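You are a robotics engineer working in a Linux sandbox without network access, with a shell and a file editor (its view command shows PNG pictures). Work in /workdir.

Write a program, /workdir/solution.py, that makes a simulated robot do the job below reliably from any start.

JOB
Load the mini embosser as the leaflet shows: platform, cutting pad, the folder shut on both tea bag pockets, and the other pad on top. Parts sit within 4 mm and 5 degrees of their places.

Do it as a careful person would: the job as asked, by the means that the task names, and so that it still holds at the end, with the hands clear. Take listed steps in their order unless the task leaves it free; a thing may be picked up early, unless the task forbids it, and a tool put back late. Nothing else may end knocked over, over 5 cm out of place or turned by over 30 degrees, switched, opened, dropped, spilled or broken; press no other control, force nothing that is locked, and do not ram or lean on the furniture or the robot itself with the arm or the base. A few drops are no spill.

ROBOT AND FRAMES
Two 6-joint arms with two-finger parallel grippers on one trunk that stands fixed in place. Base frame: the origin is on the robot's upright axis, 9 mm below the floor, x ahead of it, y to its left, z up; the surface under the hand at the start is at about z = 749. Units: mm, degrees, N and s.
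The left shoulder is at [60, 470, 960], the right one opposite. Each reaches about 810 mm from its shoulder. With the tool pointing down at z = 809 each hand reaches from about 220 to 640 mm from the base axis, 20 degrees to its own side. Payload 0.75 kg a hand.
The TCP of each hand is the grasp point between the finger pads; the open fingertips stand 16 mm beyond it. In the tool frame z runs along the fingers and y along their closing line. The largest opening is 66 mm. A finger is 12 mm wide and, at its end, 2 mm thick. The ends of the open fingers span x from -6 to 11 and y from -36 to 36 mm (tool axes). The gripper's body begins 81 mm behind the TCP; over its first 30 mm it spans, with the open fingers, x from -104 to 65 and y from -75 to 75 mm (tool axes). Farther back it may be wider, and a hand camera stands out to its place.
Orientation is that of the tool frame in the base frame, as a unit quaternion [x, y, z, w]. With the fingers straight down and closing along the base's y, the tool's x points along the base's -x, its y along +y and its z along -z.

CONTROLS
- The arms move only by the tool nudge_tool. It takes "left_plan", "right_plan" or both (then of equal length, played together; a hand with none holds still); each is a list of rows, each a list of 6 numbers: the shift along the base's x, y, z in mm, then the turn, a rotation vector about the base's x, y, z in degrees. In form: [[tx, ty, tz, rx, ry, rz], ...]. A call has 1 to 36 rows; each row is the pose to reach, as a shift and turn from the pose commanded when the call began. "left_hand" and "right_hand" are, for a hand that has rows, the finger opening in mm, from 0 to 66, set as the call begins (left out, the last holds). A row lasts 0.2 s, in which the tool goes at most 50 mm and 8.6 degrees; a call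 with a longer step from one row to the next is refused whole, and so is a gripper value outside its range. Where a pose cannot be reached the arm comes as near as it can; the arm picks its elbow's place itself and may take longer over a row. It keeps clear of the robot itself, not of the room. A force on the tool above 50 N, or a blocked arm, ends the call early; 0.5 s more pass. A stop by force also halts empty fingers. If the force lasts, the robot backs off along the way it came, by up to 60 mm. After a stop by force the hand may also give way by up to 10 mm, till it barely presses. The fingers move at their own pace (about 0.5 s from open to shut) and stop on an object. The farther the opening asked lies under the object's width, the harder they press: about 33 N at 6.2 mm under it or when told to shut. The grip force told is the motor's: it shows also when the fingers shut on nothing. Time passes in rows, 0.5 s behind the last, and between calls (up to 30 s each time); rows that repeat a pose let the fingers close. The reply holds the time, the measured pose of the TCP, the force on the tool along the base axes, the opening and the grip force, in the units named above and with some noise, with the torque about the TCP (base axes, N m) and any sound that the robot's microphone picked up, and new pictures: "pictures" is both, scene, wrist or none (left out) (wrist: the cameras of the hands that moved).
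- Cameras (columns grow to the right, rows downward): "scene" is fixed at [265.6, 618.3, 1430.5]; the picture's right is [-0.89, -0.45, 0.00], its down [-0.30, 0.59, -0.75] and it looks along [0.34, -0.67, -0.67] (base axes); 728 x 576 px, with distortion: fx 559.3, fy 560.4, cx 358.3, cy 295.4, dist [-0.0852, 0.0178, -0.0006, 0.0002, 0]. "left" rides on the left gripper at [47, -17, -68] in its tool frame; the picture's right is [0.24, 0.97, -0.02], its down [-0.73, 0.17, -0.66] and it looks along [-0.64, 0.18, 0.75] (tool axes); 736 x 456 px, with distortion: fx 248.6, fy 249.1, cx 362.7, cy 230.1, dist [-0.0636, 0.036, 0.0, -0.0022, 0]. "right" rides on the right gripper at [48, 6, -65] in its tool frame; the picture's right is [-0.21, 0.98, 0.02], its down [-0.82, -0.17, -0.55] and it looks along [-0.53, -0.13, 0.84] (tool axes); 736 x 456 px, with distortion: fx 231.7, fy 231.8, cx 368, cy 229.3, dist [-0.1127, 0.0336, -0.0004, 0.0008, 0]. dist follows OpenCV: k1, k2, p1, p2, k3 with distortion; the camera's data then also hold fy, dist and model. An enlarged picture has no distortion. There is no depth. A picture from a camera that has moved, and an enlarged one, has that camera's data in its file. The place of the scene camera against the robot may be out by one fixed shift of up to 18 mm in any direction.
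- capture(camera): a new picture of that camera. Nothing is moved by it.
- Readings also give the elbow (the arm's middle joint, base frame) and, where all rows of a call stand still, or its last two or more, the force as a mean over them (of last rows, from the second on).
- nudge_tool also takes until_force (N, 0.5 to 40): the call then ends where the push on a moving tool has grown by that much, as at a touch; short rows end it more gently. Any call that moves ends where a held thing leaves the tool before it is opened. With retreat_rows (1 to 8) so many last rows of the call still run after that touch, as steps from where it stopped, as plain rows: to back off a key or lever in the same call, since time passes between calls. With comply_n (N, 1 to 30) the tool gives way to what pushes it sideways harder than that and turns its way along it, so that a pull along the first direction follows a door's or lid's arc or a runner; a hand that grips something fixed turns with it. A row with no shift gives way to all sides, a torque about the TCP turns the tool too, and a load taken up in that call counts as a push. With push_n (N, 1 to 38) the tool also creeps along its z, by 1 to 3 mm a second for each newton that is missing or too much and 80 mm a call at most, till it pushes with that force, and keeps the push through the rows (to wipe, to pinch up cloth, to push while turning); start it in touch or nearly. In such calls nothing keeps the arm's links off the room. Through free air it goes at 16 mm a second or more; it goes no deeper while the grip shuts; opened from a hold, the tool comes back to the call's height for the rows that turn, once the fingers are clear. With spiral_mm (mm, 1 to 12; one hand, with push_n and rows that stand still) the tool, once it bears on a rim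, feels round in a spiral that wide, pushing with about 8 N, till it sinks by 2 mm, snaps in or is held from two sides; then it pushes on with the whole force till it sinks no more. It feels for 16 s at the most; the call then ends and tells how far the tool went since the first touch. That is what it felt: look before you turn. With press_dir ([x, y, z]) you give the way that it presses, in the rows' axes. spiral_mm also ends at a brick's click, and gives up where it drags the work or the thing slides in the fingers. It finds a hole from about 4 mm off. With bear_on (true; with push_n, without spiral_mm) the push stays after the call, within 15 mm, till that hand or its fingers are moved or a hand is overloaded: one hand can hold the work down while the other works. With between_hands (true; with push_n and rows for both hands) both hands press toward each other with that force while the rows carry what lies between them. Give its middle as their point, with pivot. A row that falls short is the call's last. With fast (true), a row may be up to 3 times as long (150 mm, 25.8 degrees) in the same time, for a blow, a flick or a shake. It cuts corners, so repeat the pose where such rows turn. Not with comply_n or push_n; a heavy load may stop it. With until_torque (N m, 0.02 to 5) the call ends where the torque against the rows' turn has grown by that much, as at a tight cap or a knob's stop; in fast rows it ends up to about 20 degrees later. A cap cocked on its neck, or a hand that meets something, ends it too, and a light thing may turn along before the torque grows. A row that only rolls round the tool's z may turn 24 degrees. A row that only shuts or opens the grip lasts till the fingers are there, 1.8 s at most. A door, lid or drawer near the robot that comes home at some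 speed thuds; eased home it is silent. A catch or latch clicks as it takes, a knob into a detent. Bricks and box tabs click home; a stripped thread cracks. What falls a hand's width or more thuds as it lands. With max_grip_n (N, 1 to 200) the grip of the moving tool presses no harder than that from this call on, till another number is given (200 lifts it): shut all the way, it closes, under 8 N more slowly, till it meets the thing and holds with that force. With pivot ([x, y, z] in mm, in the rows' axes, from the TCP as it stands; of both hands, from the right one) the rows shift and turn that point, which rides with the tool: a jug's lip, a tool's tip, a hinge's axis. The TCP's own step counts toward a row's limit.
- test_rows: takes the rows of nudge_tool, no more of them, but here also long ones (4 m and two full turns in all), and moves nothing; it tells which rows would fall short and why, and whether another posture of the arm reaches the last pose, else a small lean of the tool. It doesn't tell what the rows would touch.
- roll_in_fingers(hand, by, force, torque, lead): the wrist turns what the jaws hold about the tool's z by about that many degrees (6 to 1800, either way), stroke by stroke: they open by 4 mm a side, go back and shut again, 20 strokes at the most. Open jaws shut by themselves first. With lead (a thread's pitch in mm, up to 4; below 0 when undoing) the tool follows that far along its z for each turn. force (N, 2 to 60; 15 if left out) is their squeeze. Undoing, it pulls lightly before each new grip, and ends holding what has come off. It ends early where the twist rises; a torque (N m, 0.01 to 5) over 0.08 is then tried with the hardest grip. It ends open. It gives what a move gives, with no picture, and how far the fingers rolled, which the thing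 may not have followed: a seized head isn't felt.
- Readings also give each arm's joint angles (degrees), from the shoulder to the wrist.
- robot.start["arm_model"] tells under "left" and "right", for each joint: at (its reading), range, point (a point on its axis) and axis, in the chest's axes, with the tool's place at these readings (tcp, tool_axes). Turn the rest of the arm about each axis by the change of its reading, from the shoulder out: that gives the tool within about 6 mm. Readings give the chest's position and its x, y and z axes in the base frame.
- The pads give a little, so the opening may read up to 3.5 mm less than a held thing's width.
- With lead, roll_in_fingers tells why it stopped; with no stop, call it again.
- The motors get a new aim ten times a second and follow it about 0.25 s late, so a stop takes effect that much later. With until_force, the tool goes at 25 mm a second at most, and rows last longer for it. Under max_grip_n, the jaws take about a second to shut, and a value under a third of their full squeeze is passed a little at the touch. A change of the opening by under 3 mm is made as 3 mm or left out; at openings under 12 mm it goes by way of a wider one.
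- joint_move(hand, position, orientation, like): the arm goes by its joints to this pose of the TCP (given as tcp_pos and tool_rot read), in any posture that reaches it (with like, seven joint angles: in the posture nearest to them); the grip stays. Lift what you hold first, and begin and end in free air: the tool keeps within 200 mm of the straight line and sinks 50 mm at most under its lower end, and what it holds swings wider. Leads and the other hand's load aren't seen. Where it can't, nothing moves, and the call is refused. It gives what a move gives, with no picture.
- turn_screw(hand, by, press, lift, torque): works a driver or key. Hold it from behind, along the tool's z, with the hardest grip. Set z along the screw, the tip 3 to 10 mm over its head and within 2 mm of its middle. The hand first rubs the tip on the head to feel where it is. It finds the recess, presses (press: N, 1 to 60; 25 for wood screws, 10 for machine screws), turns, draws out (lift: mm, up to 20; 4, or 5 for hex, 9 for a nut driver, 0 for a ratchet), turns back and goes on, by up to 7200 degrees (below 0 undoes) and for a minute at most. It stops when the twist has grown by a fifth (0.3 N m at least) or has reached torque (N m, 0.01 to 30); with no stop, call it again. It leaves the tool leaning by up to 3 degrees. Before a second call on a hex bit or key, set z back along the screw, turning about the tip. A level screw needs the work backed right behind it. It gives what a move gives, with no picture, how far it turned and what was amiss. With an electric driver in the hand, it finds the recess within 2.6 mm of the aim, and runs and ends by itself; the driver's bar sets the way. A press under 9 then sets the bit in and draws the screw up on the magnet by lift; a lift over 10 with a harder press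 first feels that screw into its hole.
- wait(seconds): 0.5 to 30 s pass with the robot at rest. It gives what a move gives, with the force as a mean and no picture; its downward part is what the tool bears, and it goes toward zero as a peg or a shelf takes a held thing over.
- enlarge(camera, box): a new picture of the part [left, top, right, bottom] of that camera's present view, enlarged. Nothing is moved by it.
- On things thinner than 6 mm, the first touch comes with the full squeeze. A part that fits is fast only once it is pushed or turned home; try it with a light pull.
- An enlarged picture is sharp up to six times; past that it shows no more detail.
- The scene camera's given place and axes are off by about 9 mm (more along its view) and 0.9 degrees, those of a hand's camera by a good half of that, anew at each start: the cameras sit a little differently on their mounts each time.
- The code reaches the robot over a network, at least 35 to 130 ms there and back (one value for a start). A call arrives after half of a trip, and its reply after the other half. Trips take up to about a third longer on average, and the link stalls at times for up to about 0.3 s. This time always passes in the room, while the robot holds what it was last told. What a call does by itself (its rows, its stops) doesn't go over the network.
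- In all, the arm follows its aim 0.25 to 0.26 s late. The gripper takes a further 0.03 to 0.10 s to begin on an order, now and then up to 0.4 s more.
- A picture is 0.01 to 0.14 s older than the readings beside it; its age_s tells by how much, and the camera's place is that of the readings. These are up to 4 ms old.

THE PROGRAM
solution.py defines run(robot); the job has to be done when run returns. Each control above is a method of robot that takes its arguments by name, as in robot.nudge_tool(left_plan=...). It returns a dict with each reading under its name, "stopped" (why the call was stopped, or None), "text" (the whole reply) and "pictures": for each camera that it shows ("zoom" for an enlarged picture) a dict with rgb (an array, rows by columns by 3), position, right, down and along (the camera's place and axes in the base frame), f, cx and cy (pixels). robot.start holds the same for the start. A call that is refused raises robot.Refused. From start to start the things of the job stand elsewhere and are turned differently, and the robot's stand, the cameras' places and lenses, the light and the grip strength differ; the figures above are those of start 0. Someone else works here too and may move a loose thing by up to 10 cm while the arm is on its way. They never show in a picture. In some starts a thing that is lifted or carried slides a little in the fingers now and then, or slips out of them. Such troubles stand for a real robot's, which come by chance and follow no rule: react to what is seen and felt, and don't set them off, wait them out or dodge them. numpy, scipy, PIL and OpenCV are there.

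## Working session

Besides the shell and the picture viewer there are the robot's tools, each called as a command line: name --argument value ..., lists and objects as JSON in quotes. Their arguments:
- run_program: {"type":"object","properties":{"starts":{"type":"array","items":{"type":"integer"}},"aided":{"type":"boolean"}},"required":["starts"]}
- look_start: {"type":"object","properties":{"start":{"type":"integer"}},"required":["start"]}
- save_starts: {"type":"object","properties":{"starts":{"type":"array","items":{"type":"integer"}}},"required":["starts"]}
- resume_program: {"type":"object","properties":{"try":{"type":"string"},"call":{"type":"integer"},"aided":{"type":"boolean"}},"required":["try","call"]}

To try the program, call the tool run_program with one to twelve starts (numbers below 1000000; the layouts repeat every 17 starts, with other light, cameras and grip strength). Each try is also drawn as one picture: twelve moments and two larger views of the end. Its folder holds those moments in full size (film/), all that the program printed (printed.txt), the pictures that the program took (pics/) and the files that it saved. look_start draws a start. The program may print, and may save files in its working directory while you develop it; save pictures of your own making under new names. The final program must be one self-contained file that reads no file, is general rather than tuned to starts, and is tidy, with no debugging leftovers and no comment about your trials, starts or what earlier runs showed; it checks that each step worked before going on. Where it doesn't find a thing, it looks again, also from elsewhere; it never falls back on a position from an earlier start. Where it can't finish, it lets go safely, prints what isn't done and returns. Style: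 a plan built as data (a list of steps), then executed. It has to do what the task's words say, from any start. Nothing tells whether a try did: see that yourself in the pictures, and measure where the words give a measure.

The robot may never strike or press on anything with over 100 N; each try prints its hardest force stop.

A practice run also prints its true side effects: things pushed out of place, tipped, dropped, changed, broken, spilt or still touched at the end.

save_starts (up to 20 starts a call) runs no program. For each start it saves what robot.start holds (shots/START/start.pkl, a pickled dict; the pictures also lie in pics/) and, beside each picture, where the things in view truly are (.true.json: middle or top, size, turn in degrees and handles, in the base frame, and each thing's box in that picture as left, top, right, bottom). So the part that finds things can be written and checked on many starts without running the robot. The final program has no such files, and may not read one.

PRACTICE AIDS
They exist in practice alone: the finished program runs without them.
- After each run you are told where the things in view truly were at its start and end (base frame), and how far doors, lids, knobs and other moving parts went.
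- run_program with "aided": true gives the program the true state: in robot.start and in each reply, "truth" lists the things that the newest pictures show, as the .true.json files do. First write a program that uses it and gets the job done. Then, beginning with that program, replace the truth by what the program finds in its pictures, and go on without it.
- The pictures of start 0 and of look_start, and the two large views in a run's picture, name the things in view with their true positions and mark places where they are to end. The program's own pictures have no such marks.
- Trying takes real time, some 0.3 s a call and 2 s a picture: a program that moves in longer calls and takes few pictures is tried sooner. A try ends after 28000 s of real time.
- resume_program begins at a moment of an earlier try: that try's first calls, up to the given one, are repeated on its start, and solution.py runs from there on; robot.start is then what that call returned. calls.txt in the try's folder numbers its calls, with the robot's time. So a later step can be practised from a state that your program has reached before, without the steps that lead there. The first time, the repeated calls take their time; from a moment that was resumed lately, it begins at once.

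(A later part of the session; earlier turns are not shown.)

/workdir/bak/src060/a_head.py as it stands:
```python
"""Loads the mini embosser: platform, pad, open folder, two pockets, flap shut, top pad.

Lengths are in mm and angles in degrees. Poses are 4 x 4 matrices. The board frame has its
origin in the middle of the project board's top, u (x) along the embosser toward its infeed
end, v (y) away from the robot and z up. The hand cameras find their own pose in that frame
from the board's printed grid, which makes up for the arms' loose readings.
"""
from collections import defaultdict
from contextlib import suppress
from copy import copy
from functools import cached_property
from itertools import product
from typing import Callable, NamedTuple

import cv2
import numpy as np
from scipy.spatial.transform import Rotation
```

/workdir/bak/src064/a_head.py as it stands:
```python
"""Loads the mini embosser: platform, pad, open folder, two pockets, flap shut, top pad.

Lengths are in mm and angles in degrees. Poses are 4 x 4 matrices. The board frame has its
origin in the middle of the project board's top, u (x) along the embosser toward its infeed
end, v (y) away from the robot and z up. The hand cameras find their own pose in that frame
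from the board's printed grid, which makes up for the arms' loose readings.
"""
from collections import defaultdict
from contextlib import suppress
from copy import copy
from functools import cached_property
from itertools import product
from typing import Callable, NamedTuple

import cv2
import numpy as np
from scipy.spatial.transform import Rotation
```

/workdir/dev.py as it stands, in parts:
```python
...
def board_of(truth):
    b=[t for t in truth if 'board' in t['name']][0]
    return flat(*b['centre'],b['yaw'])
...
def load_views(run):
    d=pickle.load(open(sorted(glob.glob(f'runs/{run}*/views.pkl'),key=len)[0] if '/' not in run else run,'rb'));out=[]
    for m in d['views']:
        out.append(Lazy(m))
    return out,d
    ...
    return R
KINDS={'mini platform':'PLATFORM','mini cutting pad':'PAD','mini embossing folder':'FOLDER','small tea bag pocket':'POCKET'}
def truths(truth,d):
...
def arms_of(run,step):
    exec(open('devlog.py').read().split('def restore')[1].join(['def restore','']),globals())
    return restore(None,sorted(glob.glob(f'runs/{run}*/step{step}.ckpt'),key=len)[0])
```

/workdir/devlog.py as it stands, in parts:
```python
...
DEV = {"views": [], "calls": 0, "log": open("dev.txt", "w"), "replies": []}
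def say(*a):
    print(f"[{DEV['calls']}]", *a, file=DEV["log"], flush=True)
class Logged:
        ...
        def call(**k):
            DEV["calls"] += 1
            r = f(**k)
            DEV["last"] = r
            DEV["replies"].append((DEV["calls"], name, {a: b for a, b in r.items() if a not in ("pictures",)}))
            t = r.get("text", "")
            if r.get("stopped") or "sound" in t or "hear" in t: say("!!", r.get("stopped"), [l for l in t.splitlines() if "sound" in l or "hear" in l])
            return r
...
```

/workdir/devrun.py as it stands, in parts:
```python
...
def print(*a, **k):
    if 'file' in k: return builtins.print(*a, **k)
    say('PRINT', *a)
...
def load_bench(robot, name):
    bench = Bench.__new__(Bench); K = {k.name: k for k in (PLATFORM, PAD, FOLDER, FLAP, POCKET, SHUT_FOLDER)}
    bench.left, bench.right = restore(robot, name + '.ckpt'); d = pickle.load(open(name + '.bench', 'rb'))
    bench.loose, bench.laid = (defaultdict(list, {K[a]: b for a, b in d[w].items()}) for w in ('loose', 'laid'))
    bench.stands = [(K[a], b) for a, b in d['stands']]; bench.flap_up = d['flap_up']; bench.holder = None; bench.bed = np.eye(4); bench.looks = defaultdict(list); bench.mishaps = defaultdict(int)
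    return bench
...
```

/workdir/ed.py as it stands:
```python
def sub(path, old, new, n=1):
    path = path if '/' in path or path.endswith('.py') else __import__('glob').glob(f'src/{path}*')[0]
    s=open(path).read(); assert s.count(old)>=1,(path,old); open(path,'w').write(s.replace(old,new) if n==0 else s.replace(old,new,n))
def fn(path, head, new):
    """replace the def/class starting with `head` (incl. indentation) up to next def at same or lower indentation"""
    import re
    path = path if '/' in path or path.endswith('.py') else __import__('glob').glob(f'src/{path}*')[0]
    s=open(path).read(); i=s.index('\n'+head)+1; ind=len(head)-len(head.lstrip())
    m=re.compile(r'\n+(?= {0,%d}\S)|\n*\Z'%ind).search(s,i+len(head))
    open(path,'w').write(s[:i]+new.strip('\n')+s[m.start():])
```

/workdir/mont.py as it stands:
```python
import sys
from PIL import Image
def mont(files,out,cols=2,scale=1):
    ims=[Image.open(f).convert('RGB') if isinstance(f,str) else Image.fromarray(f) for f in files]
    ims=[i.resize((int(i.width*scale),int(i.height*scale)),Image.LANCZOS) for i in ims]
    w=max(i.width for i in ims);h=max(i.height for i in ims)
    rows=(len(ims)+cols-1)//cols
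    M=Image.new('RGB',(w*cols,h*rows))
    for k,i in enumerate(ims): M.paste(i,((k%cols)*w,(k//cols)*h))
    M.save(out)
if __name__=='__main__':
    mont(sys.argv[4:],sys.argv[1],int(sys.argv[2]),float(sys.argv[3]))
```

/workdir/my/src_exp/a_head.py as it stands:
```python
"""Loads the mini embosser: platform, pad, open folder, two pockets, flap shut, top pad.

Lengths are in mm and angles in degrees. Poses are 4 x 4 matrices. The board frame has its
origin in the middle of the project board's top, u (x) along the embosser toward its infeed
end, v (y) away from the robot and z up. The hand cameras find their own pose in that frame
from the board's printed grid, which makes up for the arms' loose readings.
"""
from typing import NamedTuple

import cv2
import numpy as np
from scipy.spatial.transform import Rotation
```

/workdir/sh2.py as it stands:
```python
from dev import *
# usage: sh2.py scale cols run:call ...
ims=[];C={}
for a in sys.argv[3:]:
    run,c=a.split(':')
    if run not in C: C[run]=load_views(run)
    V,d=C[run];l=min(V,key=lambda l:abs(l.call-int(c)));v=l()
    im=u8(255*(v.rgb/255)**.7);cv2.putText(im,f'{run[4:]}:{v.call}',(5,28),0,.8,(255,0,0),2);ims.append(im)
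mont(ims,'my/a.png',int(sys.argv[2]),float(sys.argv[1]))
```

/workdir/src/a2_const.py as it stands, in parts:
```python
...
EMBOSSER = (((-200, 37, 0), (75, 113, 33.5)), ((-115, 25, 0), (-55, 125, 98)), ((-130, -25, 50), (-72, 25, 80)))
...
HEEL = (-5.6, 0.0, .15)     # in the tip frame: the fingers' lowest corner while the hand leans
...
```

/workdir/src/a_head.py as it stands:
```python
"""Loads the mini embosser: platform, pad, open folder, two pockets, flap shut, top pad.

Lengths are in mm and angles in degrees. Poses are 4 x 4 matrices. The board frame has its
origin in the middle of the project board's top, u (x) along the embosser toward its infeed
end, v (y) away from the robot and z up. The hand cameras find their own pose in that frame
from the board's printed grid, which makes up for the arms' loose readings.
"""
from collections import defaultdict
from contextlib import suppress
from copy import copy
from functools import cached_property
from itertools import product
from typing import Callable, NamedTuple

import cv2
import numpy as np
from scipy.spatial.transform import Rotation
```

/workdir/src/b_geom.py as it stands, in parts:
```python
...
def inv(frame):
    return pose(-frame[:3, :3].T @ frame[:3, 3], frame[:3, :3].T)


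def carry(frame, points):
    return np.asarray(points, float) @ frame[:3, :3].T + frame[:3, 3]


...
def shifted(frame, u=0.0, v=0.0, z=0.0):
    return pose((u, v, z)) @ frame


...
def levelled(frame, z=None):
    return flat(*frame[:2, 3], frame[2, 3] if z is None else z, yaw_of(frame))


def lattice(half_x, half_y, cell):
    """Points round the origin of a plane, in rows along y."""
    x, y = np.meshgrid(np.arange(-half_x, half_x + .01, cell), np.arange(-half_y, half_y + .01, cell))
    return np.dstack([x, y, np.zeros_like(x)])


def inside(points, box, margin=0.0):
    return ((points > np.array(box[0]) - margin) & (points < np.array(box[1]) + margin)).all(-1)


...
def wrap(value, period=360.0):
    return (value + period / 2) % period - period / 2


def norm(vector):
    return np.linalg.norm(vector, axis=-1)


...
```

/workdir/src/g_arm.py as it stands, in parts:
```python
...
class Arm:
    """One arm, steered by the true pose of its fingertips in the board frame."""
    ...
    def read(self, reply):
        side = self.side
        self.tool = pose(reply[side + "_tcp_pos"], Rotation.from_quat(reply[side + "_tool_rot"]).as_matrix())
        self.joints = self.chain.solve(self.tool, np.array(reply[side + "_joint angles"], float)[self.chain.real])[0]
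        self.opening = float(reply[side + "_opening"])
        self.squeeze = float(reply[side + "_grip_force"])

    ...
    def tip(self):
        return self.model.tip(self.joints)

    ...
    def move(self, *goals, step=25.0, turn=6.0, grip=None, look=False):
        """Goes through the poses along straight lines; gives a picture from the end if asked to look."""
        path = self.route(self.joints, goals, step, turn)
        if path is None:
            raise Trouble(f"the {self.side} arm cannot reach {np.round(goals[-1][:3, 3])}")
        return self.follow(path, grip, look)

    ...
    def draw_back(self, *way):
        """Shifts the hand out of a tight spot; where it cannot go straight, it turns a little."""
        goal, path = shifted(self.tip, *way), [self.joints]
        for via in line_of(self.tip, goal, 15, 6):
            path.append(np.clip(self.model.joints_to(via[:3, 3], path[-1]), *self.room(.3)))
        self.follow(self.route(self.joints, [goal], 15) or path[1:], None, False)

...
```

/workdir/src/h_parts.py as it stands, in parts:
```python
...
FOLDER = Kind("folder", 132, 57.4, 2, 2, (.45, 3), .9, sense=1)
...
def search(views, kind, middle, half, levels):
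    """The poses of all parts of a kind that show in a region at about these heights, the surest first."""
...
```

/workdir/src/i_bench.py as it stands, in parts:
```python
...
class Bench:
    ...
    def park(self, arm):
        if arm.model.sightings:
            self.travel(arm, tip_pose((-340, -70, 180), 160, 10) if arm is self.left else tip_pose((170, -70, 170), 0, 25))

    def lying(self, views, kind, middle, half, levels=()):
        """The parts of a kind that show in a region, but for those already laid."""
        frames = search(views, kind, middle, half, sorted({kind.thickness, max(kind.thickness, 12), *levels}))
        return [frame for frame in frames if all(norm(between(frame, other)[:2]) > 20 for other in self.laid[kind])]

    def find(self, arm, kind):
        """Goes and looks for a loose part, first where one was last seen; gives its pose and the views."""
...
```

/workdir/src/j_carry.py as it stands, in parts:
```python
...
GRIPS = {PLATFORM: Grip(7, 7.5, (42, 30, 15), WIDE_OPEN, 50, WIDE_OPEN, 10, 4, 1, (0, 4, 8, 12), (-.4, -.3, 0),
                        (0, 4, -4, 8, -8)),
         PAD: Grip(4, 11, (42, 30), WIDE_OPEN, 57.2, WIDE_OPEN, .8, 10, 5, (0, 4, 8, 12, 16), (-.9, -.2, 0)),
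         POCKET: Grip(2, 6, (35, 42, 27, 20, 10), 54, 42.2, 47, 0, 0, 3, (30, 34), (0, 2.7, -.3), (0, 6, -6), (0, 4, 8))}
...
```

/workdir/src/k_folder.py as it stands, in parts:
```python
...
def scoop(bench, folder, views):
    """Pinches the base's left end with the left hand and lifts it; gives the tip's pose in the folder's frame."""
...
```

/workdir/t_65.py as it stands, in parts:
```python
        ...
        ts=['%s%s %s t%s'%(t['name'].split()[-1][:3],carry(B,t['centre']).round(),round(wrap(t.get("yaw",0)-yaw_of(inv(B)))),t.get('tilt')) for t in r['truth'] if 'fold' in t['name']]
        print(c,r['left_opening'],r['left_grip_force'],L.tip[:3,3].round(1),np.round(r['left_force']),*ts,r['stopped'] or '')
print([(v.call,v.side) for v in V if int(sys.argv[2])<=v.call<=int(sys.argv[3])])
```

```bash
cd /workdir && cat devrun.py; grep -h "pinch\|scooped\|measured" runs/072_start10[2460]/dev.txt | sed 's/  */ /g' | cut -c1-150; python3 - <<'E'
from dev import *
V,d=load_views('072_start102');B=inv(board_of(d['start']['truth']));L,R=arms_of('072_start102',2)
for c,n,r in d['replies']:
    if 109<=c<=126 and 'right_opening' in r:
        R.read(r);L.read(r)
        print(c,r['left_opening'],r['right_opening'],r['right_grip_force'],L.tip[:3,3].round(),R.tip[:3,3].round(),[(carry(B,t['centre']).round(),t['tilt'],t.get('size')) for t in r['truth'] if 'folder' in t['name']])
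E
```

```text
# ---- development: log the steps against the truth (never part of the final program)
import builtins
def print(*a, **k):
    if 'file' in k: return builtins.print(*a, **k)
    say('PRINT', *a)
DEV['T'] = {}
def true_now(name, near=None):
    st = DEV['start'].get('truth')
    if not st: return ''
    b = [t for t in st if 'board' in t['name']][0]; B = inv(flat(*b['centre'], b['yaw']))
    for c, n, r in DEV['replies'][::-1]:
        ts = [t for t in r.get('truth') or [] if name in t['name']]
        if ts:
            t = ts[0] if near is None else min(ts, key=lambda t: norm(carry(B, t['centre']) - near[:3, 3]))
            return f"TRUE{carry(B, t['centre']).round()} {wrap(t['yaw'] - b['yaw']) if 'yaw' in t else ''} t{t.get('tilt', '')} {t.get('now', '')}"
def tname(kind): return {'folder': 'embossing folder', 'shut folder': 'embossing folder'}.get(kind.name, kind.name)
def fs(f): return None if f is None else f"{f[:3, 3].round(1)} {yaw_of(f):.1f} t{tilt_of(f):.0f}"
def wrapf(name, after):
    f = globals()[name]
    def g(*a, **k):
        r = f(*a, **k); after(r, *a); return r
    g.__name__ = name; globals()[name] = g
wrapf('take', lambda r, bench, kind, lying, *a: say('took', kind.name, fs(lying), true_now(tname(kind), lying), 'open', bench.right.opening, bench.right.squeeze, 'held', r[0][:3, 3]))
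wrapf('in_hand', lambda r, arm, view, kind, held, seen: say(' hand', (r[:3, 3] - held[:3, 3]).round(1), 'droop 0', fs(view.tip @ inv(r)), true_now(tname(kind), view.tip)))
wrapf('scoop', lambda r, bench, folder, *a: say('scooped', fs(folder), '->', fs(bench.left.tip @ inv(r)), true_now('embossing folder')))
wrapf('check_pinch', lambda r, arm: say(' pinch', arm.side, arm.opening, fs(arm.tip @ inv(pose(HINGE) @ FLAP_PINCH) @ pose((0, 56.3, -1))) if arm.side == 'right' else '', true_now('flap')))
wrapf('measure_pinch', lambda r, bench: say('measured', between(FLAP_PINCH, r).round(1), fs(bench.right.tip @ inv(r) @ pose((0, 28.5, -1))), true_now('flap')))
wrapf('drag', lambda r, bench, arm, a, b: say('slid', *([] if arm is bench.right else [fs(a), np.round(b), true_now('embossing folder')])))
wrapf('misfit', lambda r, bench: say('misfit', between(POCKETS_PLACE, r[0] @ POCKETS_PLACE)[[0, 1, 5]].round(1), *np.round(r[1:], 2)) if bench.laid[SHUT_FOLDER] else 0)
wrapf('push_round', lambda r, *a: say('pushed'))
for _n in ('see_part', 'see_layer', 'see_open_folder', 'see_shut_folder', 'see_contents'):
    wrapf(_n, lambda r, bench, step, b, a: say('CHECK', step.kind.name, fs(r), true_now(tname(step.kind), step.place), true_now('flap') if bench.flap_up else '', true_now('embossing folder') if step is PLAN[-1] else ''))
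PLAN = [s._replace(**{k: globals()[getattr(s, k).__name__] for k in ('act', 'check', 'mend')}) if isinstance(s, Step) else s for s in PLAN]
def save_bench(name, bench):
    checkpoint(name, bench.left, bench.right)
    pickle.dump({k: v for k, v in dict(loose={a.name: b for a, b in bench.loose.items()}, laid={a.name: b for a, b in bench.laid.items()}, stands=[(a.name, b) for a, b in bench.stands], flap_up=bench.flap_up).items()}, open(name + '.bench', 'wb'))
wrapf('work_at', lambda r, bench, step: save_bench(f'step{sum(map(len, bench.laid.values()))}', bench))
def load_bench(robot, name):
    bench = Bench.__new__(Bench); K = {k.name: k for k in (PLATFORM, PAD, FOLDER, FLAP, POCKET, SHUT_FOLDER)}
    bench.left, bench.right = restore(robot, name + '.ckpt'); d = pickle.load(open(name + '.bench', 'rb'))
    bench.loose, bench.laid = (defaultdict(list, {K[a]: b for a, b in d[w].items()}) for w in ('loose', 'laid'))
    bench.stands = [(K[a], b) for a, b in d['stands']]; bench.flap_up = d['flap_up']; bench.holder = None; bench.bed = np.eye(4); bench.looks = defaultdict(list); bench.mishaps = defaultdict(int)
    return bench
RESUME = None
def resumed(robot):
    bench = load_bench(robot, RESUME)
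    for step in PLAN[2 + int(RESUME[-1]):]: step.carry_out(bench)
STOP = 8
_run = run
def run(robot):
    DEV['start'] = robot.start
    del PLAN[2 + STOP:]
    dev_run(resumed if RESUME else _run, robot)
[172] !! stopped in row 8 (right hand): the held thing left the tool; the commanded pose is now the measured one []
[172] PRINT the platform on the embosser's bed: the right arm did not get there: stopped in row 8 (right hand): the held thing left the tool; the comm
[228] pinch left 1.1 TRUE[-216. -131. 67.] t 180.0
[228] scooped [-243.1 -86.7 15.3] -164.3 t0 -> [-233. -82.9 81.8] -162.0 t25 TRUE[-231. -78. 81.] -158.0 t25 
[231] pinch left 1.1 TRUE[-56. -80. 84.] t 180.0
[236] pinch right 1.1 [-55.3 -80. 90.2] -88.6 t80 TRUE[-56. -79. 84.] t 179.0
[244] pinch right 1.1 [-59.7 -49.4 101.2] 0.3 t45 TRUE[-67. -51. 100.] t 180.0
[253] measured [ 7.4 -1.1 0. 0. -0. -3.5] [-66.6 -51. 101. ] 2.7 t45 TRUE[-67. -51. 100.] t 180.0
[255] pinch right 1.1 [ 29.5 17.8 106. ] 0.0 t93 TRUE[ 22. 18. 105.] t 180.0
[259] pinch right 1.1 [ 21.5 103.5 82.8] 0.4 t93 TRUE[ 15. 103. 82.] t 90.5
[395] !! stopped in row 8 (right hand): the held thing left the tool; the commanded pose is now the measured one []
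[395] PRINT the other pad on top: the right arm did not get there: stopped in row 8 (right hand): the held thing left the tool; the commanded pose is 
[480] !! stopped in row 1 (right hand): the force on the tool passed its limit at 64 N (the readings are from after the stop); the commanded pose is n
[513] !! stopped in row 3 (right hand): the force on the tool passed its limit at 50 N (the readings are from after the stop); the commanded pose is n
[513] PRINT the other pad on top: the right arm did not get there: stopped in row 3 (right hand): the force on the tool passed its limit at 50 N (the 
[532] !! stopped in row 2 (right hand): the force on the tool passed its limit at 50 N (the readings are from after the stop); the commanded pose is n
[532] PRINT the other pad on top: the right arm did not get there: stopped in row 2 (right hand): the force on the tool passed its limit at 50 N (the 
[111] pinch left 1.0 TRUE[-225. -86. 85.] t 11.6
[111] scooped [-238.2 -86.1 14. ] -176.9 t0 -> [-227.8 -84.7 77.6] -175.4 t25 TRUE[-229. -84. 76.] -175.0 t25 
[113] pinch left 1.0 TRUE[-104. -70. 89.] t 11.6
[88] !! stopped in row 6 (right hand): the held thing left the tool; the commanded pose is now the measured one []
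[88] PRINT a cutting pad on the platform: the right arm did not get there: stopped in row 6 (right hand): the held thing left the tool; the commanded 
[136] pinch left 1.1 TRUE[-229. -144. 67.] t 180.0
[136] scooped [-235.8 -91.1 14.5] 177.6 t0 -> [-227.4 -92.2 80.3] 179.6 t25 TRUE[-226. -89. 80.] -178.0 t25 
[139] pinch left 1.1 TRUE[-55. -80. 82.] t 180.0
[146] pinch right 1.1 [-52.2 -82. 91. ] -92.5 t80 TRUE[-55. -81. 82.] t 180.0
[154] pinch right 1.1 [-58.9 -49.9 99.6] 0.1 t45 TRUE[-71. -50. 100.] t 180.0
[163] measured [11.5 2.3 -0. -0. 0. 0.1] [-70.5 -52.2 98.7] -0.0 t45 TRUE[-71. -50. 100.] t 180.0
[165] pinch right 1.1 [ 34.6 17.6 106.7] 0.0 t93 TRUE[ 23. 17. 108.] t 180.0
[171] pinch right 1.1 [ 26.6 104. 84.1] -0.2 t93 TRUE[ 17. 104. 85.] t 93.8
[87] pinch left 1.0 TRUE[-218. -146. 67.] t 180.0
[87] scooped [-241. -96.4 14.7] -168.5 t0 -> [-231.5 -95.2 80.4] -166.4 t25 TRUE[-230. -92. 80.] -162.0 t25 
[90] pinch left 1.0 TRUE[-55. -80. 83.] t 180.0
[95] pinch right 1.0 [-54.4 -81.1 89.8] -91.1 t80 TRUE[-55. -80. 83.] t 179.8
[103] pinch right 1.0 [-60.2 -49.7 98.8] -0.1 t45 TRUE[-68. -51. 98.] t 180.0
[112] measured [ 8.6 1.1 0. 0. -0. -4.2] [-68. -53.1 96.8] 2.9 t45 TRUE[-68. -51. 97.] t 180.0
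[114] pinch right 1.0 [ 31.6 15.8 104.7] 0.3 t93 TRUE[ 24. 16. 104.] t 180.0
[118] pinch right 1.0 [ 22.7 103.4 86.3] 0.5 t93 TRUE[ 15. 104. 85.] t 94.3Traceback (most recent call last):
  File "<stdin>", line 6, in <module>
KeyError: 'tilt'
```

```bash
cd /workdir && python3 - <<'E'
from dev import *
V,d=load_views('072_start102');B=inv(board_of(d['start']['truth']));L,R=arms_of('072_start102',2)
last=None
for c,n,r in d['replies']:
    if 15<=c<=112 and 'right_opening' in r:
        R.read(r);L.read(r)
        s=str([(t['name'][-6:],carry(B,t['centre']).round(),t.get('tilt'),t.get('now')) for t in r['truth'] if 'folder' in t['name'] or 'flap' in t['name']]).replace('array','')
        if s!=last or c<38: print(c,r['left_opening'],L.tip[:3,3].round(1),carry(L.tip,HEEL).round(1),s if s!=last else '')
        last=s
E
python3 sh2.py .62 3 072_start102:18 072_start102:27 072_start102:35 072_start102:36 072_start102:104 072_start102:105
```

```text
15 65.9 [-342.5  -68.4  184.1] [-347.7  -66.6  183. ] [('folder', ([-235., -114.,   13.]), 0, None), ('r flap', ([-234., -171.,   13.]), None, 180.0)]
16 65.9 [-342.5  -68.4  184.1] [-347.7  -66.6  183. ] 
17 65.9 [-342.5  -68.4  184.2] [-347.7  -66.6  183.1] 
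18 65.9 [-342.5  -68.4  184.2] [-347.7  -66.6  183.1] 
19 65.9 [-247.7 -115.1   67.8] [-251.7 -114.4   63.9] 
20 12.0 [-240.2 -116.1   43. ] [-244.9 -116.1   40. ] 
21 12.0 [-230.4 -114.7   22. ] [-235.2 -114.7   19.1] 
22 12.0 [-228.9 -115.9   15.7] [-233.6 -115.9   12.7] 
23 12.0 [-233.3  -82.4   14.8] [-238.   -82.4   11.8] [('folder', ([-237., -101.,   13.]), 0, None), ('r flap', ([-235., -158.,   13.]), None, 180.0)]
24 12.0 [-233.9  -81.7   15.1] [-238.6  -81.7   12.1] 
25 12.0 [-246.7  -84.    36.2] [-251.4  -84.    33.3] [('folder', ([-238., -102.,   13.]), 0, None), ('r flap', ([-236., -159.,   13.]), None, 180.0)]
26 65.9 [-250.2 -117.9   67.1] [-254.2 -117.1   63.3] 
27 11.8 [-242.7 -103.4   43.7] [-247.5 -103.4   40.7] 
28 11.8 [-232.1 -104.4   22. ] [-236.9 -104.4   19. ] 
29 11.8 [-231.7 -104.6   15. ] [-236.4 -104.6   12. ] 
30 11.8 [-232.3  -83.1   14.7] [-237.1  -83.1   11.8] [('folder', ([-237.,  -84.,   13.]), 0, None), ('r flap', ([-235., -140.,   13.]), None, 180.0)]
31 11.8 [-232.7  -82.2   14.9] [-237.4  -82.2   11.9] [('folder', ([-237.,  -83.,   13.]), 0, None), ('r flap', ([-235., -140.,   13.]), None, 180.0)]
32 11.8 [-232.9  -82.2   14.9] [-237.6  -82.2   11.9] [('folder', ([-238.,  -83.,   13.]), 0, None), ('r flap', ([-235., -140.,   13.]), None, 180.0)]
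33 11.8 [-233.2  -82.1   14.8] [-237.9  -82.1   11.8] 
34 11.8 [-246.6  -82.3   39.1] [-251.4  -82.3   36.2] [('folder', ([-238.,  -83.,   13.]), 0, None), ('r flap', ([-236., -140.,   13.]), None, 180.0)]
35 65.8 [-251.  -106.8   66.7] [-255.  -106.1   62.9] 
36 65.8 [-341.7  -67.9  180.8] [-346.8  -66.   179.8] 
37 65.8 [-341.7  -67.9  180.8] [-346.8  -66.   179.8] 
110 7.6 [-287.   -98.1   12.8] [-284.2  -93.2   12.8] [('folder', ([-233.,  -85.,   18.]), 12, None), ('r flap', ([-233., -102.,   41.]), None, 52.5)]
111 1.0 [-279.4 -100.7   94.1] [-276.6  -95.8   94. ] [('folder', ([-229.,  -84.,   76.]), 25, None), ('r flap', ([-225.,  -86.,   85.]), None, 11.6)]
112 1.0 [-110.1  -92.5  159.5] [-114.8  -91.3  156.7] [('folder', ([-118.,  -80.,  102.]), 80, None), ('r flap', ([-116.,  -71.,  103.]), None, 11.6)]
```

View /workdir/my/a.png

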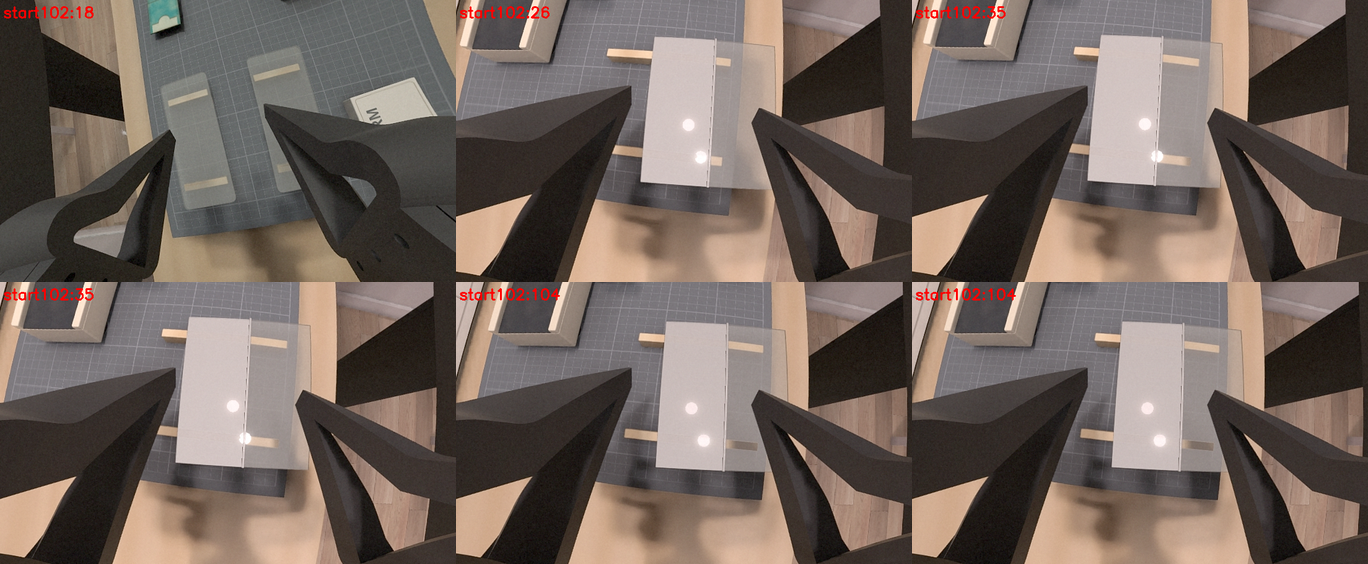

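```bash
cd /workdir && cat > t_sc.py <<'E'
from dev import *
import re
for p in sys.argv[1:]:
  for r_ in sorted(glob.glob(f'runs/{p}*/dev.txt')):
    run=r_[5:-8];m=re.search(r'\[(\d+)\] scooped',open(r_).read())
    if not m: continue
    c0=int(m.group(1));V,d=load_views(run);B=inv(board_of(d['start']['truth']))
    try: L,R=arms_of(run,2)
    except Exception: continue
    line=run
    for c,n,r in d['replies']:
        if c0-2<=c<=c0 and 'left_opening' in r:
            L.read(r);f=[t for t in r['truth'] if t['name']=='mini embossing folder'];fl=[t for t in r['truth'] if 'flap' in t['name']]
            low=min((carry(L.tip,(0,s*L.opening/2,0)) for s in (-1,1)),key=lambda p:p[2])
            line+=' | %4.1f'%L.opening+(' low %s F %s'%(low.round(),np.round(r['left_force'])) if c==c0-2 else '')+(' %s y%d t%d'%(carry(B,f[0]['centre']).round(),wrap(f[0]['yaw']+90),f[0]['tilt']) if f and c<c0 else '')+(' fl%d'%fl[0]['now'] if fl else '')
    print(re.sub(r' +',' ',line).replace('. ',' ').replace('.]',']').replace('[ ','['))
E
python3 t_sc.py 060 064 072
```

```text
060_start66 | 24.5 low [-286 -144 5] F [-7 2 6] [-231 -117 14] y-165 t2 fl180 | 5.6 [-227 -117 21] y-165 t17 fl146 | 1.0 fl180
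060_start67 | 24.0 low [-294 -98 4] F [-8 2 6] [-236 -113 13] y-3 t0 fl180 | 7.2 [-231 -113 16] y-3 t4 fl180 | 1.0 fl180
060_start68 | 24.4 low [-290 -130 7] F [-9 2 6] [-235 -117 25] y-177 t25 fl180 | 7.8 [-233 -115 23] y-176 t15 fl151 | 1.0 fl180
060_start69 | 24.3 low [-297 -109 3] F [-7 5 7] [-237 -117 13] y1 t0 fl180 | 7.6 [-233 -116 16] y1 t4 fl180 | 1.1 fl180
060_start70 | 24.0 low [-296 -120 4] F [-8 4 6] [-237 -111 13] y-176 t0 fl180 | 7.0 [-233 -114 20] y-176 t12 fl171 | 1.1 fl180
060_start71 | 24.1 low [-291 -121 3] F [-7 4 5] [-231 -112 13] y-178 t0 fl180 | 7.0 [-227 -114 19] y-178 t13 fl160 | 0.9 fl180
060_start72 | 24.3 low [-290 -135 4] F [-8 4 6] [-235 -113 13] y-167 t0 fl180 | 6.6 [-230 -113 20] y-168 t14 fl158 | 0.9 fl180
060_start73 | 23.8 low [-293 -104 3] F [-5 4 6] [-235 -117 13] y-2 t0 fl180 | 9.0 [-231 -117 15] y-2 t4 fl180 | 1.2 fl180
060_start74 | 24.3 low [-293 -124 4] F [-9 6 6] [-236 -111 15] y174 t2 fl180 | 7.0 [-230 -113 20] y174 t13 fl153 | 1.0 fl180
060_start75 | 24.4 low [-287 -133 11] F [-9 4 6] [-230 -120 25] y178 t25 fl180 | 5.9 [-225 -119 23] y179 t14 fl180 | 1.0 fl180
060_start78 | 24.0 low [-293 -113 2] F [7 0 -4] [-234 -111 14] y176 t0 fl180 | 7.1 [-231 -114 19] y175 t12 fl167 | 1.0 fl180
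064_start76 | 23.7 low [-290 -92 4] F [-10 4 5] [-236 -119 13] y-12 t0 fl180 | 7.4 [-233 -120 15] y-11 t6 fl180 | 1.1 fl180
064_start77 | 24.2 low [-296 -100 4] F [-9 3 6] [-239 -116 13] y-9 t0 fl180 | 8.1 [-235 -116 16] y-9 t5 fl180 | 1.0 fl180
064_start79 | 24.4 low [-295 -107 4] F [-8 5 6] [-239 -87 14] y-174 t0 fl180 | 6.2 [-233 -87 21] y-175 t15 fl164 | 1.0 fl180
064_start80 | 23.8 low [-293 -103 4] F [-7 4 6] [-236 -115 13] y5 t0 fl180 | 7.9 [-231 -115 16] y5 t4 fl180 | 1.3 fl180
064_start81 | 24.1 low [-292 -99 2] F [10 -1 -6] [-238 -118 14] y-12 t0 fl180 | 8.7 [-234 -118 16] y-12 t6 fl180 | 0.9 fl180
064_start82 | 24.2 low [-296 -120 4] F [-9 5 6] [-243 -93 13] y-170 t0 fl180 | 6.2 [-237 -91 21] y-170 t16 fl159 | 1.2 fl180
064_start83 | 24.0 low [-295 -114 5] F [-6 2 6] [-240 -85 13] y-164 t0 fl180 | 5.1 [-234 -86 22] y-164 t17 fl153 | 1.0 fl180
064_start84 | 23.7 low [-294 -99 4] F [-7 4 6] [-236 -113 13] y-3 t0 fl180 | 6.9 [-230 -114 16] y-3 t5 fl180 | 0.9 fl180
064_start85 | 24.2 low [-293 -108 5] F [-10 3 6] [-235 -91 13] y-176 t0 fl180 | 6.9 [-231 -93 20] y-176 t14 fl166 | 1.4 fl180
064_start90 | 24.1 low [-293 -105 4] F [-7 5 7] [-235 -117 13] y-2 t0 fl180 | 7.5 [-229 -118 17] y-2 t5 fl180 | 1.0 fl180
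064_start95 | 24.1 low [-294 -87 4] F [-8 2 5] [-234 -85 14] y175 t0 fl180 | 7.1 [-231 -88 20] y175 t12 fl167 | 1.4 fl180
064_start99 | 23.8 low [-296 -112 4] F [-9 3 7] [-241 -86 13] y-169 t0 fl180 | 6.8 [-236 -86 20] y-170 t13 fl163 | 1.2 fl180
072_start100 | 24.0 low [-296 -113 5] F [-7 2 6] [-241 -85 13] y-164 t0 fl180 | 5.9 [-236 -85 20] y-164 t15 fl152 | 1.1 fl180
072_start101 | 24.5 low [-295 -95 5] F [-9 3 6] [-236 -113 13] y-3 t0 fl180 | 7.2 [-231 -114 16] y-3 t4 fl180 | 1.2 fl180
072_start102 | 23.9 low [-294 -96 2] F [-8 2 5] [-238 -83 13] y-176 t0 fl180 | 7.6 [-233 -85 18] y-176 t12 fl52 | 1.0 fl11
072_start103 | 24.2 low [-297 -110 3] F [-7 5 6] [-237 -117 13] y1 t0 fl180 | 7.0 [-232 -116 17] y1 t5 fl180 | 1.0 fl180
072_start104 | 23.5 low [-293 -100 4] F [-8 3 7] [-233 -90 13] y-176 t0 fl180 | 6.3 [-228 -93 20] y-177 t14 fl155 | 1.1 fl180
072_start106 | 23.7 low [-295 -119 5] F [-9 4 7] [-238 -97 13] y-168 t0 fl180 | 5.8 [-233 -98 21] y-167 t16 fl154 | 1.0 fl180
072_start107 | 23.9 low [-294 -105 4] F [-7 5 7] [-235 -117 13] y-2 t0 fl180 | 7.8 [-230 -117 15] y-1 t3 fl180 | 1.3 fl180
072_start110 | 23.4 low [-295 -93 4] F [-4 2 -3] [-241 -119 13] y-12 t0 fl180 | 8.0 [-237 -120 15] y-12 t6 fl180 | 1.0 fl180
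```

```bash
cd /workdir; cat build.sh; cat my/n.py | head -40; ls runs/072_start102/*.ckpt runs/072_start102/*.bench; grep -n checkpoint runs/072_start102/dev.txt
```

```text
#!/bin/bash
# usage: build.sh [extra files] ; concatenates src + extras into solution.py
cd /workdir; cat src/a_head.py $(LC_ALL=C ls src/*.py | grep -v a_head) "$@" > solution.py; python3 -m py_compile solution.py

def stack(tag, bench):
    b = [t for t in DEV['start']['truth'] if 'board' in t['name']]
    if b: DEV['B'] = inv(flat(*b[0]['centre'], b[0]['yaw']))
    B = DEV['B']
    ts = sorted([(carry(B, t['centre'])[2] + .001 * carry(B, t['centre'])[0], '%s(%.0f %.0f %.0f)' % (t['name'].split()[-1][:3], *(carry(B, t['centre'])[:2] - (15, 75)), wrap(t['yaw'] - yaw_of(inv(B)), 180))) for t in DEV['last']['truth'] if t['name'].split()[-1] in ('platform', 'pad', 'folder', 'pocket') and carry(B, t['centre'])[2] > 30])
    say(tag, *[t[1] for t in ts])


def resumed(robot):
    bench = load_bench(robot, RESUME)
    step = PLAN[-2]; rng = np.random.default_rng(1)
    now = see_shut_folder(bench, step, None, bench.inspect())
    for turn in (3, -2, 1, -3, 2, -1, 2.5):
        was = now
        push_round(bench, SHUT_FOLDER, bench.bed @ was, turn)
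        now = see_shut_folder(bench, step, None, bench.inspect())
        say('TRIAL', turn, *DEV['drag'], between(was, now)[[0, 1, 5]].round(1))
        drag(bench, bench.right, bench.bed @ now, between(now, step.place)[:2])
        now = see_shut_folder(bench, step, None, bench.inspect())
        say('TRIAL back', between(step.place, now)[[0, 1, 5]].round(1))
    stack('after', bench)
    step.carry_out(bench); stack('after', bench)
    PLAN[-1].carry_out(bench); step = PLAN[-1]; lying = bench.laid[PAD][-1]
    for d in ((3, 0, 0), (0, 3, 0), (0, 0, 4), (-3, -2, 0), (0, 0, -3), (0, 0, 0)):
        goal = step.place @ flat(d[0], d[1], 0, d[2])
        slide(bench, step._replace(place=bench.bed @ goal), bench.bed @ lying)
        was, lying = lying, see_layer(bench, step, bench.looks[PAD][-1], bench.inspect()); stack('after', bench)
        say('TRIAL', between(was, goal)[[0, 1, 5]].round(1), 'got', between(was, lying)[[0, 1, 5]].round(1))
RESUME = '/workdir/runs/064_start76/step6'
runs/072_start102/step1.bench
runs/072_start102/step1.ckpt
runs/072_start102/step2.bench
runs/072_start102/step2.ckpt
11:[81] checkpoint step1
17:[101] checkpoint step2
```

```bash
cd /workdir && python3 - <<'E'
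from ed import *
fn('j_carry','def way_to_stack(','''
def way_to_stack(kind, lying, end):
    """A part's poses from the board: lifted, level beside the embosser, and over its end."""
    grip = GRIPS[kind]
    aside = (165, 0) if lying[0, 3] > 110 and lying[1, 3] > 20 else (25, -105)
    height = grip.drop + grip.sag + 8
    close = inside(carry(lying, lattice(kind.length / 2, kind.width / 2, 2)), EMBOSSER[0], 30).any()
    lift = end[2, 3] + height - lying[2, 3] if close else 20 + grip.sag
    return shifted(lying, z=lift), shifted(levelled(end), *aside, height), shifted(end, 8, z=height)
''')
E
cat > my/s.py <<'E'

def flap_now():
    return [(t['name'][-4:], t.get('now') or t.get('tilt')) for t in DEV['last']['truth'] if 'folder' in t['name']]
_jaws = Arm.jaws
def jaws(self, opening):
    if self.side == 'left' and opening == 0:
        mode = DEV['mode']
        if mode == 'steps':
            for o in (18, 14, 0): _jaws(self, o); say('  ', self.opening, flap_now())
            return
        if mode == 'slow':
            self.call([[0.0] * 6], left_hand=0.0, max_grip_n=4); say('  ', self.opening, self.squeeze, flap_now())
            self.call([[0.0] * 6]); say('  ', self.opening, self.squeeze, flap_now())
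            self.call([[0.0] * 6], left_hand=0.0, max_grip_n=200); say('  ', self.opening, self.squeeze, flap_now())
            return
        _jaws(self, 0); say('  ', self.opening, self.squeeze, flap_now())
        return
    _jaws(self, opening)
Arm.jaws = jaws
def resumed(robot):
    bench = load_bench(robot, RESUME); arm = bench.left
    bench.park(bench.right)
    for mode in ('slow', 'steps', 'slow', 'fast', 'fast', 'fast'):
        DEV['mode'] = mode; say('MODE', mode)
        folder, views = bench.find(arm, FOLDER)
        scoop(bench, folder, views)
        back = bench.holder[1]
        arm.move(shifted(back, -8, 0, 15), step=8); arm.move(shifted(back, -8, 0, 3), step=4)
        _jaws(arm, 8); arm.move(shifted(back, -8, 0, -6), step=4); _jaws(arm, 24); arm.move(shifted(back, -40, 10, -6), step=5); arm.draw_back(0, 0, 50)
RESUME = '/workdir/runs/072_start102/step2'
E
./build.sh devlog.py devrun.py my/s.py
```

```text
(no output)
```

resume_program --try "072_start102" --call 101 --aided true

```text
start 102: the program ran to its end; ended at 455 s after 96 calls; force stops 0; side effects: none; picture: runs/073_start102/film.png
truly, at the start (base frame, mm): mini platform middle [603.0, -328.0, 768.0], turned 96.0 degrees; mini cutting pad middle [505.0, -263.0, 772.0], turned -89.0 degrees; mini embossing folder middle [374.0, 188.0, 774.0], turned 93.0 degrees; small tea bag pocket middle [384.0, 29.0, 771.0], turned -83.0 degrees; small tea bag pocket middle [387.0, -86.0, 771.0], turned -91.0 degrees; mini cutting pad middle [402.0, -266.0, 772.0], turned -88.0 degrees; mini folder flap middle [317.0, 185.0, 774.0], turned to 180.0 degrees (shut 0.0, open 180.0); mini crank middle [548.0, 50.0, 827.0], turned to -0.0 degrees (shut 0.0,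 open 360.0); mini embosser middle [570.0, 21.0, 810.0], turned -88.0 degrees; mini roller middle [569.0, 44.0, 780.0], turned to -0.0 degrees (shut 0.0, open 360.0); grey project board middle [496.0, -43.0, 761.0], turned -88.0 degrees
truly, at the end (base frame, mm): mini platform middle [573.0, -67.0, 798.0], turned -88.0 degrees; mini cutting pad middle [573.0, -66.0, 806.0], turned -88.0 degrees; mini embossing folder middle [419.0, 168.0, 774.0], turned 118.0 degrees; small tea bag pocket middle [386.0, 46.0, 769.0], turned -93.0 degrees; small tea bag pocket middle [385.0, -70.0, 769.0], turned -81.0 degrees; mini cutting pad middle [405.0, -277.0, 772.0], turned -87.0 degrees; mini folder flap middle [369.0, 142.0, 774.0], turned to 180.0 degrees (shut 0.0, open 180.0); grey project board middle [497.0, -54.0, 761.0], turned -88.0 degrees; mini crank middle [547.0, 40.0, 827.0], turned to -0.4 degrees (shut 0.0, open 360.0); mini roller middle [568.0, 34.0, 780.0], turned to -0.4 degrees (shut 0.0, open 360.0); mini embosser middle [569.0, 12.0, 810.0], turned -88.0 degrees
truly, parts that move: mini folder flap turns from 0 (shut) to 180 (open) degrees: 180 at the start, 155.1 to 180 on the way, 180 at the end; mini crank turns from 0 (shut) to 360 (open) degrees: -0 at the start, -0.4 to -0 on the way, -0.4 at the end; mini roller turns from 0 (shut) to 360 (open) degrees: -0 at the start, -0.4 to -0 on the way, -0.4 at the end
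```

```bash
cd /workdir && sed 's/  */ /g' runs/073_start102/dev.txt | cut -c1-160
```

```text
[1] MODE slow
[8] 8.0 6.2 [('lder', 11), ('flap', 168.9)]
[9] 8.0 6.4 [('lder', 11), ('flap', 168.9)]
[10] 8.0 5.8 [('lder', 11), ('flap', 168.9)]
[11] pinch left 1.1 TRUE[-227. -140. 65.] t 180.0
[11] scooped [-238.2 -86.1 13.8] -177.0 t0 -> [-228.4 -87.5 78.1] -175.1 t25 TRUE[-228. -85. 76.] -174.0 t25 
[18] MODE steps
[27] 18.3 [('lder', 1), ('flap', 180.0)]
[28] 14.4 [('lder', 2), ('flap', 180.0)]
[29] 6.2 [('lder', 15), ('flap', 155.1)]
[30] pinch left 1.0 TRUE[-218. -134. 68.] t 180.0
[30] scooped [-236.8 -85.8 14.2] -171.8 t0 -> [-226.4 -84.8 82.1] -169.4 t25 TRUE[-225. -79. 80.] -168.0 t26 
[37] MODE slow
[43] 8.4 3.6 [('lder', 10), ('flap', 169.9)]
[44] 8.3 4.3 [('lder', 10), ('flap', 169.9)]
[45] 8.3 3.9 [('lder', 10), ('flap', 169.9)]
[46] pinch left 1.0 TRUE[-216. -131. 70.] t 180.0
[46] scooped [-235.2 -82.9 14.3] -167.3 t0 -> [-224.9 -79.4 82.5] -164.8 t25 TRUE[-226. -76. 82.] -165.0 t25 
[53] MODE fast
[59] 6.9 32.7 [('lder', 10), ('flap', 159.0)]
[60] pinch left 1.0 TRUE[-208. -123. 70.] t 180.0
[60] scooped [-233.5 -80.2 14.1] -164.5 t0 -> [-220.8 -74.7 83.3] -162.1 t25 TRUE[-223. -69. 83.] -160.0 t25 
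[67] MODE fast
[74] 6.2 32.9 [('lder', 8), ('flap', 163.7)]
[75] pinch left 1.0 TRUE[-200. -120. 69.] t 180.0
[75] scooped [-231.6 -74.7 14.3] -159.3 t0 -> [-217.9 -71.1 82.3] -157.5 t25 TRUE[-218. -67. 81.] -156.0 t25 
[82] MODE fast
[88] 5.3 33.1 [('lder', 3), ('flap', 176.7)]
[89] pinch left 0.8 TRUE[-180. -124. 68.] t 180.0
[89] scooped [-222.4 -72.8 14.6] -156.9 t0 -> [-202.1 -73.7 82.8] -155.5 t25 TRUE[-201. -72. 81.] -153.0 t25 
[96] cpu 8.704780953
```

```bash
cd /workdir && cat > t_bj.py <<'E'
from dev import *
import re
# board jumps by call, with the next log line
for p in sys.argv[1:]:
  for r_ in sorted(glob.glob(f'runs/{p}*/dev.txt')):
    run=r_[5:-8];V,d=load_views(run);last=None;out=[]
    logs=[(int(m.group(1)),m.group(2)) for m in re.finditer(r'\[(\d+)\] +(\w+ \w*)',open(r_).read())]
    for c,n,r in d['replies']:
        b=[t for t in r.get('truth') or [] if 'board' in t['name']]
        if b:
            p_=np.array(b[0]['centre'])
            if last is not None and norm(p_-last)>1.5: out.append('%d %s (%s)'%(c,(p_-last)[:2].astype(int),next(('%d %s'%l for l in logs if l[0]>=c),'')))
            last=p_
    if out: print(run,*out)
E
python3 t_bj.py 059 060 064 072 073
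```

```text
060_start65 98 [ 0 -4] (99 PRINT the)
060_start66 119 [ 0 -2] (120 pinch left)
072_start102 138 [ 0 -2] (140 PRINT the) 139 [ 1 -7] (140 PRINT the)
073_start102 59 [ 0 -2] (60 pinch left) 74 [ 0 -2] (75 pinch left) 88 [ 1 -7] (89 pinch left)
```

```bash
cd /workdir && python3 - <<'E'
from dev import *
V,d=load_views('073_start102')
for c,n,r in d['replies']:
    if (7<=c<=14 or 26<=c<=31 or 42<=c<=48) and 'left_opening' in r: print(c,r['t'],r['left_opening'],r['left_grip_force'],r['left_force'])
E
```

```text
7 262.2 23.9 0.3 [-8.3, 2.2, 5.2]
8 263.9 8.0 6.2 [-7.9, 0.7, 5.0]
9 264.7 8.0 6.4 [-8.7, 0.5, 5.8]
10 265.5 8.0 5.8 [-8.8, 1.6, 6.2]
11 268.9 1.1 26.1 [7.4, -0.3, -7.8]
12 271.7 1.7 27.4 [-10.0, 0.1, 7.8]
13 273.3 2.7 31.0 [-10.2, 0.3, 8.3]
14 274.3 7.6 0.0 [-2.9, 0.4, 3.3]
26 299.5 24.4 0.5 [-6.9, 3.5, 6.1]
27 300.6 18.3 0.1 [-10.3, 0.4, 5.8]
28 301.8 14.4 0.0 [-5.1, 2.5, 4.7]
29 302.8 6.2 32.7 [-2.2, 1.2, 3.8]
30 306.2 1.0 32.9 [11.0, -2.2, -8.3]
31 309.2 1.3 32.7 [-7.8, 0.8, 6.7]
42 334.0 24.5 0.1 [-9.1, 2.6, 6.7]
43 335.9 8.4 3.6 [-4.2, 2.9, 3.1]
44 336.7 8.3 4.3 [-5.2, 3.0, 3.3]
45 337.5 8.3 3.9 [-5.0, 3.9, 2.7]
46 341.3 1.0 33.1 [8.6, -0.5, -8.5]
47 344.3 1.3 33.5 [-9.7, 1.2, 7.8]
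48 345.9 2.5 32.8 [-8.5, 0.1, 8.9]
```

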